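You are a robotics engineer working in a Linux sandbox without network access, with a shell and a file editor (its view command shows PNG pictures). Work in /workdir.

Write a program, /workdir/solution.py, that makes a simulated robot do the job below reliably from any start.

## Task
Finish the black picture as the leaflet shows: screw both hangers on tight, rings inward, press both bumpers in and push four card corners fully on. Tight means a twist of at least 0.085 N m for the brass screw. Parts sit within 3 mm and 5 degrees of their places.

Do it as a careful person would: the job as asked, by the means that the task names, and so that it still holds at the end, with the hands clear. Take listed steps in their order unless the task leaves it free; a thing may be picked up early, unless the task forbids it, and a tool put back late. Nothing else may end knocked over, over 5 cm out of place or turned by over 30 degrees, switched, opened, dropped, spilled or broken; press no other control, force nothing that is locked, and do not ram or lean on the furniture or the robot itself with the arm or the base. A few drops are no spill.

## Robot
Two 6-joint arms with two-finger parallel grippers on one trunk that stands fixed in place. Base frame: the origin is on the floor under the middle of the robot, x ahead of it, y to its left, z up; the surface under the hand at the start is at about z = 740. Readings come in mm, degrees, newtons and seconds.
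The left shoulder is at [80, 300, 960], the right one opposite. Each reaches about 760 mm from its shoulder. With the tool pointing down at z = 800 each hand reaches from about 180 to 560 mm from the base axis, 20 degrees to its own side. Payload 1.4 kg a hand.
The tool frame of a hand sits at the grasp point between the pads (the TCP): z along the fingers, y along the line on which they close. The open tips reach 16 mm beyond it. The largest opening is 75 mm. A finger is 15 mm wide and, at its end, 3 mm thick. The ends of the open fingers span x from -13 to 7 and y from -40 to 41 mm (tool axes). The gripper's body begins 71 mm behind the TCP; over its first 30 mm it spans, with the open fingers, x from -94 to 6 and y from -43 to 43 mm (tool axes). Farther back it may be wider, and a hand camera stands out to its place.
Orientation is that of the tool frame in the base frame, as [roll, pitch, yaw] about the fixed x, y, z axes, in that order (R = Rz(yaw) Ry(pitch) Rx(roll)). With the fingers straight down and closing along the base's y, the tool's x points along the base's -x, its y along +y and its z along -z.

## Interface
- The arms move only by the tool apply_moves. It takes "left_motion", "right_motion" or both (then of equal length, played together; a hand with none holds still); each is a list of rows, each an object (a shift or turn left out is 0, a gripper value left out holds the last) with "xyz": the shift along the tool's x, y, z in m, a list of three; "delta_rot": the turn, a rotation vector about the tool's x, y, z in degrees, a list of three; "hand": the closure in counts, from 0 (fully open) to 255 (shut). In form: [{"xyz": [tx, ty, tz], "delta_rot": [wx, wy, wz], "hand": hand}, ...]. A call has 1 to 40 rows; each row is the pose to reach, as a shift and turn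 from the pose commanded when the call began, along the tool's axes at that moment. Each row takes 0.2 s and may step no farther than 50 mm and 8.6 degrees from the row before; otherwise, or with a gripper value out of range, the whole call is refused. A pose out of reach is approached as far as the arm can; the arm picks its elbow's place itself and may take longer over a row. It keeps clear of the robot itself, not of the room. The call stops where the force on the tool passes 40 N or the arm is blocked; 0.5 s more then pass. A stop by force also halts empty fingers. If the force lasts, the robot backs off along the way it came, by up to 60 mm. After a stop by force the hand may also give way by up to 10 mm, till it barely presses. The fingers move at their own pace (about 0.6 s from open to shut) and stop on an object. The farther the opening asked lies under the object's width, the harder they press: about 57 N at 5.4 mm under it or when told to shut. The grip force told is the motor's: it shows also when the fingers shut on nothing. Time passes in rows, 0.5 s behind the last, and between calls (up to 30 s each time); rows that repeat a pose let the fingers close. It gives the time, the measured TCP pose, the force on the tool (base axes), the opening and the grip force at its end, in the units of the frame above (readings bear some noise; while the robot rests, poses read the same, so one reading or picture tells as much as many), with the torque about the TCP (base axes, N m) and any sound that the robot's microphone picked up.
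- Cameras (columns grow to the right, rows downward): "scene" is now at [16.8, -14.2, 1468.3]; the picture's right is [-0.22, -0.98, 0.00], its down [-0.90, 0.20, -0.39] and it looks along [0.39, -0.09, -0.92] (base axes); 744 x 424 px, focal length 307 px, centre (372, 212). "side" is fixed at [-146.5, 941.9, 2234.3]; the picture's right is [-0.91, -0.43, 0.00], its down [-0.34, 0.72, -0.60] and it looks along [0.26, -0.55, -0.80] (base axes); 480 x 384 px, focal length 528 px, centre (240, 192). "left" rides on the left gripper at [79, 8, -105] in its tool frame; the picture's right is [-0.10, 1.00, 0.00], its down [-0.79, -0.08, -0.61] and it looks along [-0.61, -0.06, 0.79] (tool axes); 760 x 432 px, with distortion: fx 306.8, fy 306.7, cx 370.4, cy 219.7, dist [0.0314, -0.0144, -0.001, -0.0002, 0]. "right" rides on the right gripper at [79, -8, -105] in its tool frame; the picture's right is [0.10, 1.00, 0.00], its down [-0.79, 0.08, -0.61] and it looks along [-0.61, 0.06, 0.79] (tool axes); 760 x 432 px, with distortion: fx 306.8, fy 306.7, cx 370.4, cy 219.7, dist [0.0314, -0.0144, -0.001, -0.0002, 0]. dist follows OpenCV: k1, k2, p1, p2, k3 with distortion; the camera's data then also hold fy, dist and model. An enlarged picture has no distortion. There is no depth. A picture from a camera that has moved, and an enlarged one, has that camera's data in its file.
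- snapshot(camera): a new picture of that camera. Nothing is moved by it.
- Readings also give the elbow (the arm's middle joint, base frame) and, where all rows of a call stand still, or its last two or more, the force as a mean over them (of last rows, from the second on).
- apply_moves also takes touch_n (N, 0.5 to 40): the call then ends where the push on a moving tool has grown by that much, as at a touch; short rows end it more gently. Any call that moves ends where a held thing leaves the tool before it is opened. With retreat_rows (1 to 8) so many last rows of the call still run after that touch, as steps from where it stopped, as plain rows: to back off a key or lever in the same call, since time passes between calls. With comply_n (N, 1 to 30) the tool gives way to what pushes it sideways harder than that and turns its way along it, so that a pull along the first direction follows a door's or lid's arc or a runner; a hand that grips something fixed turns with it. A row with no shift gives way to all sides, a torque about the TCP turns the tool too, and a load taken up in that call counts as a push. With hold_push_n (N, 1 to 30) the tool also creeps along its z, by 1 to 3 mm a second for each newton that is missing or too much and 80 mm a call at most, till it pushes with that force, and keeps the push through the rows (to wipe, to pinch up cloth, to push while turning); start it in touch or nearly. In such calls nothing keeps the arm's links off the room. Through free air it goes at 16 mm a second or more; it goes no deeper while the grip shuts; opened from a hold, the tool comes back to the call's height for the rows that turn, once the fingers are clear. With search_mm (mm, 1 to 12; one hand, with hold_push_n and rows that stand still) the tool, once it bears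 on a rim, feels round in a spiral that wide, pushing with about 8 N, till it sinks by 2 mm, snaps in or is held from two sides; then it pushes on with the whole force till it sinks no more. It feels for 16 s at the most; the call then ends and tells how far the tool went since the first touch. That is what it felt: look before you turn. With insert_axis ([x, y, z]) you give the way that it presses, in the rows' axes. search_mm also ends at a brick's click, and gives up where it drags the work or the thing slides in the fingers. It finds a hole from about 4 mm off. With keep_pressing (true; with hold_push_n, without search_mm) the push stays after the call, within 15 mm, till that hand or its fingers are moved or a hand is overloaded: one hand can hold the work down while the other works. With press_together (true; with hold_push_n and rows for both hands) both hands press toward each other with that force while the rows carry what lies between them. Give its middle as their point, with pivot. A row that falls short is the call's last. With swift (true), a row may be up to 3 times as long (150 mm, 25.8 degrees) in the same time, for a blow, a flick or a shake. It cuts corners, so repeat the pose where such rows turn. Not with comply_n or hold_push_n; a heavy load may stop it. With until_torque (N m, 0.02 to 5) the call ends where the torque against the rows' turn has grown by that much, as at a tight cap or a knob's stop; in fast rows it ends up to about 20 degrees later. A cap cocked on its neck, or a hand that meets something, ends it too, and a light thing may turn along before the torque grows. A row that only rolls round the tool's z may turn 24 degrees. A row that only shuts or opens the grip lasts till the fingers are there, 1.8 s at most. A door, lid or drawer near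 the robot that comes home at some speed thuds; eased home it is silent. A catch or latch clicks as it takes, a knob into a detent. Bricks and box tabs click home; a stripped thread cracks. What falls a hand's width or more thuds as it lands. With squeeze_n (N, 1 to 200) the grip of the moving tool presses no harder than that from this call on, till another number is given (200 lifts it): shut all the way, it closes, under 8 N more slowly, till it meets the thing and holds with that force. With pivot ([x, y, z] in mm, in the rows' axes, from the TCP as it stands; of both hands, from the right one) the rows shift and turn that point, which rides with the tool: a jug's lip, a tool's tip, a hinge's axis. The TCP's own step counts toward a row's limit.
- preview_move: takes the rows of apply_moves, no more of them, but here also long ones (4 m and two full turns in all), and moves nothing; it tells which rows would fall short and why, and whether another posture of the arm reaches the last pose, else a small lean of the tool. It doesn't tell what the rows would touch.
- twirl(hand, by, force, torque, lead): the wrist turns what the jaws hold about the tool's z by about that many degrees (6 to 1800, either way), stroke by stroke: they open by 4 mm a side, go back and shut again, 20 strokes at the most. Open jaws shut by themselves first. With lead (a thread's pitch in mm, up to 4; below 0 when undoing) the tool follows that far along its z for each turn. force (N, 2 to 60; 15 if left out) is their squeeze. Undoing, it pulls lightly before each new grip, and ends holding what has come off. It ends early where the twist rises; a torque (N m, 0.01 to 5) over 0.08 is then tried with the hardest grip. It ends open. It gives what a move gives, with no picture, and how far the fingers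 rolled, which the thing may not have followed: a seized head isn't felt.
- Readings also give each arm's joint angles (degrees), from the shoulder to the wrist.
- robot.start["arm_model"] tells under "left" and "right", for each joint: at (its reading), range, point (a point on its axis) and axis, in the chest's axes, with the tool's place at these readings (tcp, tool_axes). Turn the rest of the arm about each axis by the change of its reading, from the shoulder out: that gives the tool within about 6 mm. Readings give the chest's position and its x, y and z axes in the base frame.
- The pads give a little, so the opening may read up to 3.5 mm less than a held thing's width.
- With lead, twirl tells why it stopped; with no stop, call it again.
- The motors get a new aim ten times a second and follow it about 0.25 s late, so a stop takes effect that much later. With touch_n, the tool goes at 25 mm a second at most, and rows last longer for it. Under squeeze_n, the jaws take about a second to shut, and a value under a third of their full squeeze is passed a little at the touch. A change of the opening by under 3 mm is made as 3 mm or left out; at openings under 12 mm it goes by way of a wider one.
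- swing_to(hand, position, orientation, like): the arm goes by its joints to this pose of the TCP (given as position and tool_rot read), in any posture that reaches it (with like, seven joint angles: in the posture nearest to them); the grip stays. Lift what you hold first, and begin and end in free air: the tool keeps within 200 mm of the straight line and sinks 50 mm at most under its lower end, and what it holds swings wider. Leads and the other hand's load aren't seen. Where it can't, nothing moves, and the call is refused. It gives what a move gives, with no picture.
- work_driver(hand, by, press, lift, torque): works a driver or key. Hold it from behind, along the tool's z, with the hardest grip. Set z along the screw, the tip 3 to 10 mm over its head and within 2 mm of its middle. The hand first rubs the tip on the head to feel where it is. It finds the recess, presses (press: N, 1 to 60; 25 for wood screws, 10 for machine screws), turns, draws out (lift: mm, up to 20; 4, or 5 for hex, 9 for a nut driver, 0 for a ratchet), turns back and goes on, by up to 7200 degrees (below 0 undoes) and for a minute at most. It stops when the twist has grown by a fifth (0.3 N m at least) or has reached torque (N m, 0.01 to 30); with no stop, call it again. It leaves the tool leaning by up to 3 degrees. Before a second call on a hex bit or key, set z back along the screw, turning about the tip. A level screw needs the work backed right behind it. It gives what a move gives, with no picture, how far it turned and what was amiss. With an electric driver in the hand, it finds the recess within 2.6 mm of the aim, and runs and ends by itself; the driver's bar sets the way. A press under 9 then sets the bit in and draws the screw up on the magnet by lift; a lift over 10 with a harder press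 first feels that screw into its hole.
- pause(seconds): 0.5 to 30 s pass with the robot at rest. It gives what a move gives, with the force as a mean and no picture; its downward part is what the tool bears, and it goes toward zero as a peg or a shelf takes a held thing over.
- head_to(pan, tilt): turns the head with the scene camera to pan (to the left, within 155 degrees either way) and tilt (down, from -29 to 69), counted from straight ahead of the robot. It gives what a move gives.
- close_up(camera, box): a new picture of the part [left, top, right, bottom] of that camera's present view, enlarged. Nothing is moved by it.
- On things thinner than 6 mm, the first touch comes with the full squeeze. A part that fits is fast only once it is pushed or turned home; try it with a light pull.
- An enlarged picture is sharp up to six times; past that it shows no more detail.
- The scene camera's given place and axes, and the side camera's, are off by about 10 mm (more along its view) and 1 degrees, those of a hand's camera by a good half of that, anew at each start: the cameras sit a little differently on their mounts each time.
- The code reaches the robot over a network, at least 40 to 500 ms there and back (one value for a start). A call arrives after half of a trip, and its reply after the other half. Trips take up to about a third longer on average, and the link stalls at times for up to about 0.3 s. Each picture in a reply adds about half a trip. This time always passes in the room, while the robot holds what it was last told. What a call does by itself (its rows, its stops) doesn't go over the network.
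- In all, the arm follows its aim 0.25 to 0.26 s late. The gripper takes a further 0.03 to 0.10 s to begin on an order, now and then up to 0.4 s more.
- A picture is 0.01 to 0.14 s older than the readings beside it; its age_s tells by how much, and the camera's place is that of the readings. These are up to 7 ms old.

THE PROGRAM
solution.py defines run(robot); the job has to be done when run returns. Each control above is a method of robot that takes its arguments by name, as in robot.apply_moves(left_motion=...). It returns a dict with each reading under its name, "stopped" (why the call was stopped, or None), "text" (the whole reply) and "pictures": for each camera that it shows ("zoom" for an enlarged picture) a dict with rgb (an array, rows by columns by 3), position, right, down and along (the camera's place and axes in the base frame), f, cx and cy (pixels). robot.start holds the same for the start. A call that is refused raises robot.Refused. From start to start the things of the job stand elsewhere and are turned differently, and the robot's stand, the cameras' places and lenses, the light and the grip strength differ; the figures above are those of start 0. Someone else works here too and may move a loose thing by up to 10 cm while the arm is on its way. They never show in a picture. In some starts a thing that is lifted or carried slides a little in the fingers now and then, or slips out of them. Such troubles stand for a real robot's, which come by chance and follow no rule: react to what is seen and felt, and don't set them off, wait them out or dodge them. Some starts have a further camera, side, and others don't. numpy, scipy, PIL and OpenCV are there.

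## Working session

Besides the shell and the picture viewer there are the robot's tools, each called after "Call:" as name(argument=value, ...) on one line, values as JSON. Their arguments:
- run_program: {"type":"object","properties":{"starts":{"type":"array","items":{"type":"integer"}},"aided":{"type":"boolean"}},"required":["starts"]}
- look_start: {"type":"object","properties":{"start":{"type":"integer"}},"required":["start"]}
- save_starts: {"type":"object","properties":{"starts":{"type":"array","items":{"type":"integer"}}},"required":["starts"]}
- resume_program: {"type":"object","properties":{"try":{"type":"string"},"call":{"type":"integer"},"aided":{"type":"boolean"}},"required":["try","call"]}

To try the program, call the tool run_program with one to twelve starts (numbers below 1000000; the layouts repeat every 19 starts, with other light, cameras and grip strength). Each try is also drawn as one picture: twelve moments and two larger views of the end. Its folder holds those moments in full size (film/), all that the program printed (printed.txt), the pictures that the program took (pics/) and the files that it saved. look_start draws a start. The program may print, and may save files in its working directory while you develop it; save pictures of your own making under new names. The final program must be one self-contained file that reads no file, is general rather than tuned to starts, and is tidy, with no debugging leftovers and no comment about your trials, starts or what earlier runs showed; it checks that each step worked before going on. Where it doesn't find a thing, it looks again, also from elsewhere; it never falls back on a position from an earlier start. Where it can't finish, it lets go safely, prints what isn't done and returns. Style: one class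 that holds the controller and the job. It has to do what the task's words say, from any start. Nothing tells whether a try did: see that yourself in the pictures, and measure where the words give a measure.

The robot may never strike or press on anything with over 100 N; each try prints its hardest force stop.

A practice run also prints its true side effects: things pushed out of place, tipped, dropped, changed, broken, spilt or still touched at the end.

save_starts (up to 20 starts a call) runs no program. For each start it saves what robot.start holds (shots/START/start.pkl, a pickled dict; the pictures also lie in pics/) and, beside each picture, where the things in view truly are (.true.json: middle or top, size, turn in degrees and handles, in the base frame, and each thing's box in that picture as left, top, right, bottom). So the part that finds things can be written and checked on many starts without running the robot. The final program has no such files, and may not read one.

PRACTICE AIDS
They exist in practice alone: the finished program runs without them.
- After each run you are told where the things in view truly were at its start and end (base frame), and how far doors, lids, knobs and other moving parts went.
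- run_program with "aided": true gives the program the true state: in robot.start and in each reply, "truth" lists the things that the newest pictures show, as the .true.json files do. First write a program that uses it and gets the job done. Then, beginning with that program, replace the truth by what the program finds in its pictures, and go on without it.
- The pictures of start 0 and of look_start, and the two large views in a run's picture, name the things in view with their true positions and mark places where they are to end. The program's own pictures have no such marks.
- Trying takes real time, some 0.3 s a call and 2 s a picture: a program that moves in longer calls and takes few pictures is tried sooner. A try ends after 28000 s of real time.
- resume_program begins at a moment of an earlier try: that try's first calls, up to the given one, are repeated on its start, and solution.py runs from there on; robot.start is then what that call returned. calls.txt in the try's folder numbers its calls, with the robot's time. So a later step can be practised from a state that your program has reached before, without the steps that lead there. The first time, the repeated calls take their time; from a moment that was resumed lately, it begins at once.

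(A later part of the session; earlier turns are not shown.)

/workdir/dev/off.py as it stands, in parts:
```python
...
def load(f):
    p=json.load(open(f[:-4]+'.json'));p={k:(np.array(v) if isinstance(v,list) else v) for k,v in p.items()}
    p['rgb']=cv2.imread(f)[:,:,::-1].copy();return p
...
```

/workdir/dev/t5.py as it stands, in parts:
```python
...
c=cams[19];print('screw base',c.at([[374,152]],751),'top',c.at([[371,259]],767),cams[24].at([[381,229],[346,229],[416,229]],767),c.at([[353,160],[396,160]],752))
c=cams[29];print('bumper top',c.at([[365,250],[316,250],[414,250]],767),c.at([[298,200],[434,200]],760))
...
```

```bash
cd /workdir; mkdir -p src; cat > src/a_geom.py <<'EOF'
"""Fits hangers, screws, bumpers and card corners to the black picture.

Lengths are in mm and angles in degrees. A pose is a 4 x 4 matrix; most
helpers also take stacks of them.
"""
import itertools
from types import SimpleNamespace as Record

import cv2
import numpy as np
from scipy.optimize import least_squares
from scipy.spatial import ConvexHull
from scipy.spatial.transform import Rotation


# ---------------------------------------------------------------- poses

def turn(axis, degrees):
    """The turn about 'x', 'y' or 'z'."""
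    angle = np.radians(degrees)
    i, j = {'x': (1, 2), 'y': (2, 0), 'z': (0, 1)}[axis]
    pose = np.zeros(np.shape(angle) + (4, 4)) + np.eye(4)
    pose[..., i, i] = pose[..., j, j] = np.cos(angle)
    pose[..., j, i] = np.sin(angle)
    pose[..., i, j] = -pose[..., j, i]
    return pose


def shift(x=0.0, y=0.0, z=0.0):
    pose = np.zeros(np.broadcast(x, y, z).shape + (4, 4)) + np.eye(4)
    pose[..., 0, 3], pose[..., 1, 3], pose[..., 2, 3] = x, y, z
    return pose


def pose_of(position, axes):
    pose = shift(*position)
    pose[:3, :3] = Rotation.from_matrix(axes).as_matrix()
    return pose


def twist(step):
    """The pose of a shift and a rotation vector, six numbers in all."""
    pose = shift(*step[:3])
    pose[:3, :3] = cv2.Rodrigues(np.radians(np.array(step[3:], float)))[0]
    return pose


def gap(pose, origin):
    """The shift and rotation vector that lead from origin to pose, in outer axes."""
    rotation = Rotation.from_matrix(pose[..., :3, :3] @ origin[..., :3, :3].swapaxes(-1, -2))
    return np.concatenate([pose[..., :3, 3] - origin[..., :3, 3], rotation.as_rotvec(degrees=True)], -1)


def stepped(pose, step):
    """The reverse of gap."""
    return shift(*pose[:3, 3]) @ twist(step) @ shift(*-pose[:3, 3]) @ pose


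def carry(pose, points):
    """Points, given in the pose's axes, in outer axes."""
    points = np.asarray(points, float)
    if points.ndim == 1:
        return pose[..., :3, :3] @ points + pose[..., :3, 3]
    return points @ pose[..., :3, :3].swapaxes(-1, -2) + pose[..., None, :3, 3]


def norm(vectors):
    return np.linalg.norm(vectors, axis=-1)


def unit(vectors):
    return vectors / np.maximum(norm(vectors), 1e-9)[..., None]


def wrap(degrees):
    return (degrees + 180) % 360 - 180


def heading(pose):
    return np.degrees(np.arctan2(pose[..., 1, 0], pose[..., 0, 0]))


inverse = np.linalg.inv


# ---------------------------------------------------------------- the robot

DOWN = turn('y', 180)
SHOULDER = (60.0, 300.0, 960.0)
SHOULDER_OUT, UPPER_ARM, FOREARM, WRIST = 20.0, 264.0, 252.25, 74.05
FOREARM_BEND = 13.772
WRIST_TO_TCP = np.array([43.97, 0.0, 166.28])
JOINT_LOW = np.array([-148.0, -88, 20, -88, -88, -118])
JOINT_HIGH = np.array([148.0, 118, 175, 88, 88, 118])
STICTION = np.array([0.2, 0.4, 0.4, 0.25, 0.25, 0.25])
FULL_OPENING = 75.0
FINGER_TIP = np.array([5.3, 0.0, 14.8])

# How an arm differs from its readings: six joint offsets, the sag of joints
# 2 to 5, the play of joint 1, the pose of its foot and that of its camera.
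OFFSETS, SAG, PLAY, FOOT, MOUNT = slice(0, 6), slice(6, 10), 10, slice(11, 17), slice(17, 23)
FAULT_MEAN = np.r_[np.zeros(6), 0.04, 0.07, 0.65, 0.45, -0.09, np.zeros(12)]
FAULT_SPREAD = np.r_[1.5, 1.5, 1.5, 4, 3, 4, 0.04, 0.08, 0.2, 0.25, 0.03,
                     15, 8, 4, 0.8, 0.8, 0.3, 5, 5, 6, 0.5, 0.5, 0.5]


def arm_frames(side, joints):
    """The tool's pose, the shoulder, the elbow and the pose of the wrist's first link."""
    swing, lift, bend, pitch, lean, roll = np.moveaxis(joints, -1, 0)
    upper = shift(SHOULDER[0], side * SHOULDER[1], SHOULDER[2]) @ turn('z', swing) @ shift(SHOULDER_OUT)
    elbow = upper @ turn('y', lift) @ shift(z=UPPER_ARM)
    wrist = elbow @ turn('y', bend - FOREARM_BEND) @ shift(z=FOREARM) @ turn('y', pitch + FOREARM_BEND - 180)
    tool = wrist @ shift(z=-WRIST) @ turn('x', lean) @ turn('z', roll) @ DOWN @ shift(*WRIST_TO_TCP)
    return tool, upper[..., :3, 3], elbow[..., :3, 3], wrist


def arm_joints(side, tool):
    """The joint angles for a tool pose; out of reach, they break the limits."""
    hub = carry(tool, -WRIST_TO_TCP) - np.multiply(SHOULDER, (1, side, 1))
    swing = np.degrees(np.arctan2(hub[..., 1], hub[..., 0]))
    local = turn('z', -swing) @ tool @ DOWN
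    total = np.arctan2(local[..., 0, 2], local[..., 2, 2])
    lean = -np.arcsin(np.clip(local[..., 1, 2], -1, 1))
    roll = np.arctan2(local[..., 1, 0], local[..., 1, 1])
    out = np.hypot(hub[..., 0], hub[..., 1]) - SHOULDER_OUT + WRIST * np.sin(total)
    up = hub[..., 2] + WRIST * np.cos(total)
    bend = np.arccos(np.clip((out**2 + up**2 - UPPER_ARM**2 - FOREARM**2) / (2 * UPPER_ARM * FOREARM), -1, 1))
    lift = np.arctan2(out, up) - np.arctan2(FOREARM * np.sin(bend), UPPER_ARM + FOREARM * np.cos(bend))
    lift, bend, total, lean, roll = np.degrees([lift, bend + np.radians(FOREARM_BEND), total, lean, roll])
    return np.stack([swing, lift, bend, wrap(total + 180 - lift - bend), lean, roll], -1)


def gravity_torques(side, joints):
    """What the arm's own weight loads on joints 2 to 5, in N m."""
    tool, shoulder, elbow, wrist = arm_frames(side, joints)
    knuckle, hub = wrist[..., :3, 3], carry(tool, -WRIST_TO_TCP)
    weights = [(14.4, (shoulder + elbow) / 2), (9.6, (elbow + knuckle) / 2), (4.6, knuckle),
               (3.9, carry(wrist, [40, 0, -WRIST])), (7.4, carry(tool, [-35, 0, -90]))]
    torques = []
    for first, pivot, column in ((0, shoulder, 1), (1, elbow, 1), (2, knuckle, 1), (3, hub, 0)):
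        moment = sum(weight * (point - pivot) for weight, point in weights[first:]) / 1000
        torques.append(moment[..., 0] * wrist[..., 1, column] - moment[..., 1] * wrist[..., 0, column])
    return np.stack(torques, -1)


def joint_errors(side, faults, joints, slack=0.0):
    """By how much the joints truly lie beyond their readings."""
    errors = np.zeros(np.shape(joints)) + faults[OFFSETS]
    errors[..., 0] += faults[PLAY] * slack
    errors[..., 1:5] += faults[SAG] * gravity_torques(side, joints)
    return errors


def foot_pose(side, faults):
    foot = shift(*np.multiply(SHOULDER, (1, side, 1)))
    return foot @ twist(faults[FOOT]) @ inverse(foot)


EOF
cat > src/b_shapes.py <<'EOF'
# ---------------------------------------------------------------- the things

def brick(x, y, z):
    return np.array(list(itertools.product(x, y, z)), float)


def circle(radius, x=0.0, y=0.0, z=0.0, count=24):
    angles = np.arange(count) * 2 * np.pi / count
    return np.c_[x + radius * np.cos(angles), y + radius * np.sin(angles), np.full(count, float(z))]


def lathe(*profile):
    return np.vstack([circle(radius, z=z) for radius, z in profile])


def wire(points, radius):
    """One round rod for each stretch between the points."""
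    rods = []
    for a, b in zip(points, points[1:]):
        across = np.linalg.svd((b - a)[None])[2][1:]
        rim = circle(radius, count=10)[:, :2] @ across
        rods.append(np.vstack([a + rim, b + rim]))
    return rods


def shape(name, pieces, pitch, loops=(), ridges=False):
    """A thing made of convex pieces, with flat loops drawn on it.

    The pitch is the spacing of the points at which its outline is tested.
    """
    points = np.vstack(list(pieces) + list(loops))
    middle = (points.min(0) + points.max(0)) / 2
    return Record(name=name, pieces=pieces, loops=loops, pitch=pitch, points=points,
                  middle=middle, radius=norm(points - middle).max())


TABLE_Z, BOARD_Z, PICTURE_Z = 740.0, 751.0, 824.0
PICTURE_HALF, PICTURE_THICKNESS = np.array([125.0, 100.0]), 22.0
SCREW_HOLES = ((36.0, 86.0), (36.0, -86.0))
BUMPER_HOLES = ((-110.0, 30.0), (-110.0, -30.0))
QUADRANTS = ((1, 1), (-1, 1), (-1, -1), (1, -1))

# The picture's origin is in the middle of its back, with x toward its top.
PICTURE = shape('picture', [], 5, [np.c_[(PICTURE_HALF - 0.8) * QUADRANTS, np.zeros(4)]]
                + [circle(2.5, *hole, count=10) for hole in SCREW_HOLES + BUMPER_HOLES])
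RING = carry(shift(15, 0, 2) @ turn('y', -60),
             [[0, -10, 0], [12, -10, 0], [19.1, -7.1, 0], [22, 0, 0], [19.1, 7.1, 0], [12, 10, 0], [0, 10, 0]])
HANGER = shape('hanger', [brick((-9, 15), (-7.5, 7.5), (0, 1.2)), brick((13, 17), (-7.5, 7.5), (0, 4))]
               + wire(RING, 1.25), 1.2, [circle(3, z=1.2, count=16), circle(3, count=16)[::-1]])
SCREW = shape('screw', [lathe((2.5, 0), (2.5, 11)), lathe((4.5, 11), (4.5, 14.5), (3.4, 16))], 0.7)
BUMPER = shape('bumper', [lathe((1.5, 0), (2.5, 1.5), (2.5, 7)), lathe((7.5, 7), (7.5, 13.5), (5.3, 15.7))], 1)
CORNER = shape('corner', [np.vstack([brick((-36.8, 36.8), (-13.5, 13.5), (0,)),
                                     brick((-39, 39), (-13.5, 13.5), (2.2,)), brick((0,), (-13.5, 13.5), (41.2,))])], 3)


EOF
cat > src/c_vision.py <<'EOF'
# ---------------------------------------------------------------- pictures

def view_of(picture, pose):
    """A picture together with the pose of the camera that took it."""
    return Record(image=picture['rgb'].astype(np.float32), pose=pose,
                  focal=np.array([picture['f'], picture.get('fy', picture['f'])], float),
                  centre=np.array([picture['cx'], picture['cy']], float) - 0.5,
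                  distortion=np.array(picture.get('dist', np.zeros(5)), float))


def project(view, points):
    local = (points - view.pose[:3, 3]) @ view.pose[:3, :3]
    x, y = np.moveaxis(local[..., :2] / np.maximum(local[..., 2:], 1), -1, 0)
    k1, k2, p1, p2, _ = view.distortion
    square = np.minimum(x * x + y * y, 2.6)
    gain = 1 + k1 * square + k2 * square**2
    bent = [x * gain + 2 * p1 * x * y + p2 * (square + 2 * x * x),
            y * gain + 2 * p2 * x * y + p1 * (square + 2 * y * y)]
    return np.stack(bent, -1) * view.focal + view.centre


def rays(view, pixels):
    flat = (np.reshape(pixels, (-1, 1, 2)) - view.centre) / view.focal
    flat = cv2.undistortPoints(flat, np.eye(3), view.distortion).reshape(-1, 2)
    return unit(np.c_[flat, np.ones(len(flat))] @ view.pose[:3, :3].T)


def on_level(view, pixels, z):
    """Where the pixels' rays meet the level z."""
    along = rays(view, pixels)
    return view.pose[:3, 3] + along * ((z - view.pose[2, 3]) / along[:, 2])[:, None]


def in_picture(view, pixels, margin=0.0):
    size = np.array(view.image.shape[1::-1])
    return ((pixels >= margin) & (pixels <= size - 1 - margin)).all(-1)


def sample(image, pixels):
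    pixels = pixels.astype(np.float32)
    return cv2.remap(image, pixels[..., 0], pixels[..., 1], cv2.INTER_LINEAR, borderMode=cv2.BORDER_REPLICATE)


def blur(image, sigma):
    return cv2.GaussianBlur(image, (0, 0), sigma)


def aimed_view(view, point, reach, grain):
    """The view as by a camera aimed at the point, at grain mm a pixel."""
    along = point - view.pose[:3, 3]
    right = unit(np.cross(view.pose[:3, 1], along))
    axes = np.c_[right, np.cross(unit(along), right), unit(along)]
    half, focal = int(reach / grain), norm(along) / grain
    row, column = np.mgrid[-half:half + 1, -half:half + 1]
    pixels = project(view, view.pose[:3, 3] + np.dstack([column, row, np.full(row.shape, focal)]) @ axes.T)
    image = sample(blur(view.image, max(0.3, 0.45 * view.focal[0] / focal)), pixels)
    return Record(image=image, pose=pose_of(view.pose[:3, 3], axes), focal=np.full(2, focal),
                  centre=np.full(2, float(half)), distortion=np.zeros(5))


def outline(view, model, pose, coarseness=1.0):
    """Points of the model's outline in this view, with their normals in the picture."""
    starts, ends, owners, hulls = [], [], [], []
    for index, piece in enumerate(model.pieces):
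        pixels = project(view, carry(pose, piece))
        order = cv2.convexHull(pixels.astype(np.float32), returnPoints=False).ravel()
        hulls.append(pixels[order])
        starts.append(piece[order])
        ends.append(piece[np.roll(order, -1)])
        owners += [index] * len(order)
    eye = carry(inverse(pose), view.pose[:3, 3])
    for loop in model.loops:
        if unit(np.cross(loop[1] - loop[0], loop[2] - loop[1])) @ unit(eye - loop[0]) > 0.15:
            starts.append(loop)
            ends.append(np.roll(loop, -1, 0))
            owners += [-1] * len(loop)
    if not starts:
        return np.zeros((0, 3)), np.zeros((0, 2))
    starts, ends, owners = np.vstack(starts), np.vstack(ends), np.array(owners)
    lengths = norm(np.cross(ends - starts, unit(starts - eye))) / (model.pitch * coarseness)
    lengths = np.maximum(lengths, np.where(owners < 0, 1 / coarseness, 1e-6))
    marks = np.arange(0.5, lengths.sum())
    edge = np.searchsorted(np.cumsum(lengths), marks)
    left = (np.cumsum(lengths)[edge] - marks) / lengths[edge]
    points = ends[edge] + (starts - ends)[edge] * left[:, None]
    tangents = unit(project(view, carry(pose, ends)) - project(view, carry(pose, starts)))[edge]
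    normals = tangents[:, ::-1] * (1, -1)
    beyond = project(view, carry(pose, points)) + normals * 0.2 * view.focal[0] / norm(eye)
    free = np.ones(len(points), bool)
    for index, hull in enumerate(hulls):
        outward = (np.roll(hull, -1, 0) - hull)[:, ::-1] * (1, -1)
        covered = (beyond @ outward.T < (hull * outward).sum(1)).all(1)
        free &= ~covered | (owners[edge] == index) | (owners[edge] < 0)
    return points[free], normals[free]


def edge_field(image, faint=2.5):
    """Edge directions as complex numbers of the doubled angle, near 1 in size at clear edges."""
    smooth = blur(image, 0.7)
    slope = (cv2.Sobel(smooth, -1, 1, 0) + 1j * cv2.Sobel(smooth, -1, 0, 1)) / 8
    return (slope**2).sum(2) / ((np.abs(slope)**2).sum(2) + faint**2)


def search(view, model, poses, reach, grain, keep=4):
    """Slides each pose up to reach over its level; gives the best matches as (score, pose)."""
    centre = np.mean([carry(pose, model.middle) for pose in poses], 0)
    near = aimed_view(view, centre, reach + 1.5 * model.radius + 8 * grain, grain)
    field = edge_field(near.image, 6.0).astype(np.complex64)
    span = int(reach / grain)
    windows = np.lib.stride_tricks.sliding_window_view(field, (2 * span + 1, 2 * span + 1))
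    matches = []
    for pose in poses:
        points, normals = outline(near, model, pose, 1.6)
        if len(points) < 8:
            continue
        corner = np.clip(np.rint(project(near, carry(pose, points))).astype(int) - span, 0, len(windows) - 1)
        wanted = ((normals[:, 0] - 1j * normals[:, 1])**2).astype(np.complex64)
        scores = np.tensordot(wanted, windows[corner[:, 1], corner[:, 0]], 1).real / len(points)
        row, column = np.unravel_index(scores.argmax(), scores.shape)
        middle = carry(pose, model.middle)
        found = on_level(near, project(near, middle) + (column - span, row - span), middle[2])[0]
        matches.append((float(scores.max()), shift(*(found - middle)) @ pose))
    return sorted(matches, key=lambda match: -match[0])[:keep]


def nearest_edges(view, pixels, normals, reach):
    """How far along each normal the likeliest edge lies, and how clear it is (0 to 1)."""
    steps = np.arange(-np.ceil(reach) - 1.5, np.ceil(reach) + 1.6, 0.5)
    line = pixels[:, None] + normals[:, None] * steps[:, None]
    side = normals[:, None, ::-1] * (1, -1)
    strips = [sample(view.image, line + side * k) for k in (-1.2, 0, 1.2)]
    profile = sum(strips) / 3
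    across = norm(profile[:, 4:] + profile[:, 3:-1] - profile[:, 1:-3] - profile[:, :-4]) / 3
    along = norm(strips[2] - strips[0])[:, 2:-2] / 2.4
    before, here, after = across[:, :-2], across[:, 1:-1], across[:, 2:]
    clear = np.clip((here**2 - along[:, 1:-1]**2) / (here**2 + along[:, 1:-1]**2 + 9), 0, 1)
    merit = clear * np.sqrt(here) * np.exp(-(steps[3:-3] / reach)**2) * ((here >= before) & (here > after))
    best = np.arange(len(pixels)), merit.argmax(1)
    curve = np.minimum(before[best] + after[best] - 2 * here[best], -1e-6)
    offsets = steps[3:-3][best[1]] + np.clip((before[best] - after[best]) / curve / 4, -0.3, 0.3)
    return offsets, clear[best] * (merit[best] > 0)


def align(view, model, pose, doubt, reaches, hidden=None):
    """Fits the model's outline to the edges in the view.

    The doubt is the covariance of the pose as stepped() moves it; the reaches
    are the search widths in pixels. Gives the pose, its new doubt and the
    share of the outline that lies on clear edges.
    """
    prior, firmness, score = pose, inverse(doubt), 0.0
    for reach in reaches:
        points, normals = outline(view, model, pose)
        pixels = project(view, carry(pose, points))
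        seen = in_picture(view, pixels, 3)
        if hidden is not None and seen.any():
            seen &= sample(hidden, pixels[None])[0] == 0
        if seen.sum() < 12:
            return Record(pose=prior, doubt=inverse(firmness), score=0.0, seen=0.0)
        points, normals, pixels = points[seen], normals[seen], pixels[seen]
        offsets, clear = nearest_edges(view, pixels, normals, reach)
        world = carry(pose, points)
        motions = [axis for axis in np.eye(3)] + [np.radians(np.cross(axis, world - pose[:3, 3])) for axis in np.eye(3)]
        slopes = np.array([((project(view, world + 0.01 * motion) - pixels) * normals).sum(1) * 100
                           for motion in motions]).T
        step, drift = np.zeros(6), gap(pose, prior)
        for width in np.maximum(np.array([1, 0.5, 0.25, 0.15]) * reach, 0.6):
            weights = clear / (1 + ((offsets - slopes @ step) / width)**2)**2 / (2 * width)**2
            doubt = inverse(slopes.T * weights @ slopes + firmness)
            step = doubt @ (slopes.T @ (weights * offsets) - firmness @ drift)
        pose = stepped(pose, step)
        score = np.mean(clear * np.exp(-((offsets - slopes @ step) / 1.5)**2))
    return Record(pose=pose, doubt=doubt, score=score, seen=seen.mean())


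def spread(*sigmas):
    return np.diag(np.square(np.array(sigmas, float)))


EOF
cat > dev/lib.py <<'EOF'
import glob,os,sys,json,pickle,time
for _f in ('a_geom','b_shapes','c_vision'): exec(open(f'/workdir/src/{_f}.py').read())
np.set_printoptions(precision=2,suppress=True,linewidth=200)
def loadpic(f):
    p=json.load(open(f[:-4]+'.json'));p['rgb']=cv2.imread(f)[:,:,::-1].copy();return p
def given(p): return pose_of(p['position'],np.array([p['right'],p['down'],p['along']]).T)
def loadview(f):
    p=loadpic(f);return view_of(p,given(p))
def draw(view,items,scale=1):
    im=cv2.resize(np.clip(view.image,0,255).astype(np.uint8),None,fx=scale,fy=scale,interpolation=cv2.INTER_CUBIC)
    for model,pose in items:
        pts,n=outline(view,model,pose)
        for u in (project(view,carry(pose,pts))+.5)*scale-.5:
            if abs(u).max()<1e4: cv2.circle(im,(int(u[0]*16),int(u[1]*16)),12,(255,0,255),-1,cv2.LINE_AA,4)
    return im
def tile(ims,cols,out):
    h=max(i.shape[0] for i in ims);w=max(i.shape[1] for i in ims);M=np.zeros((h*((len(ims)+cols-1)//cols),w*cols,3),np.uint8)
    for k,i in enumerate(ims): M[k//cols*h:k//cols*h+i.shape[0],k%cols*w:k%cols*w+i.shape[1]]=i
    cv2.imwrite(out,M[:,:,::-1])
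EOF
cat >> dev/t5.py <<'EOF'
pickle.dump({n:(c.p,c.R) for n,c in cams.items()},open('dev/cams5.pkl','wb'))
EOF
python3 dev/t5.py >/dev/null
cat > dev/t7.py <<'EOF'
exec(open('dev/lib.py').read())
st=pickle.load(open('shots/3/start.pkl','rb'))
for h,s in(('left',1),('right',-1)):
    T=pose_of(st[h+'_position'],Rotation.from_euler('xyz',st[h+'_tool_rot'],degrees=True).as_matrix());q=arm_joints(s,T)
    print(q,st[h+'_joint angles'],gap(arm_frames(s,q)[0],T),gravity_torques(s,q))
# pixel convention between wide and zoom
for a,b in (('064_right','065_zoom'),('067_scene','068_zoom')):
    w=loadview(f'runs/003_start0/pics/{a}.png');z=loadview(f'runs/003_start0/pics/{b}.png');z.pose=w.pose
    g=np.dstack(np.mgrid[:z.image.shape[0],:z.image.shape[1]][::-1]).astype(float)
    px=project(w,w.pose[:3,3]+100*rays(z,g)).reshape(g.shape)
    A=sample(w.image,px).mean(2);Bz=blur(z.image.mean(2),2.5)
    print(a,cv2.findTransformECC(A,Bz,np.eye(2,3,dtype=np.float32),cv2.MOTION_TRANSLATION)[1][:,2]*w.focal[0]/z.focal[0])
cams=pickle.load(open('dev/cams5.pkl','rb'))
def V(n):
    return view_of(loadpic(glob.glob(f'runs/005_start0/pics/{n:03d}*.png')[0]),pose_of(*cams[n]))
ims=[]
H=shift(218.8,-341.4,750)@turn('z',23)
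for n,m,T in ((8,HANGER,H),(13,HANGER,H),(19,SCREW,shift(311.5,-307,750)),(29,BUMPER,shift(440.5,-326,750)),(34,BUMPER,shift(250,-518,755.7)@turn('x',180)),(51,CORNER,shift(277,308,748.5)@turn('z',-5))):
    v=V(n);g=m.radius/90
    T=search(v,m,[T],6,g*2)[0][1]
    a=aimed_view(v,carry(T,m.middle),m.radius*1.25,g)
    r=align(a,m,T,spread(3,3,.5,.3,.3,5),(8,4,3,2));print(n,r.score,gap(r.pose,T),np.sqrt(np.diag(r.doubt)))
    ims.append(draw(a,[(m,r.pose)],2.2))
tile(ims,3,'pics/m1.png')
EOF
python3 dev/t7.py
```

```text
[ 33.31   4.74  90.41  84.39   0.89 -33.22] [-33.3, 4.8, 0.0, 90.4, 84.4, 90.9, -33.2] [ 0.  0.  0.  0. -0. -0.] [ 5.99  5.27  0.11 -0.05]
[-32.66   4.72  90.4   84.12  -0.82  32.26] [-32.7, 4.8, 0.0, 90.4, 84.2, 90.8, -32.3] [ 0.  0.  0. -0. -0.  0.] [5.99 5.28 0.12 0.04]
064_right [-0.1  -0.15]
067_scene [-0.03 -0.08]
8 0.5796954971065448 [-0.1  -0.02  0.09  0.04  0.05 -0.05] [0.09 0.08 0.45 0.28 0.28 0.36]
13 0.5299592665792683 [ 0.64 -0.38 -0.16  0.07 -0.01  0.37] [0.19 0.36 0.41 0.27 0.27 0.51]
19 0.6512989099610378 [ 0.09 -0.06  0.01  0.01 -0.01  0.75] [0.4  0.05 0.42 0.23 0.27 3.95]
29 0.6043645445488581 [-0.42  0.37  0.14 -0.02  0.01  1.4 ] [0.32 0.17 0.4  0.29 0.29 2.98]
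34 0.39317678097945113 [-0.15 -0.11 -0.01 -0.   -0.01 -0.56] [0.41 0.09 0.42 0.29 0.29 3.54]
51 0.7089021925883973 [-0.15  1.29  0.23 -0.02 -0.04  0.68] [0.25 0.43 0.44 0.3  0.29 0.5 ]
```

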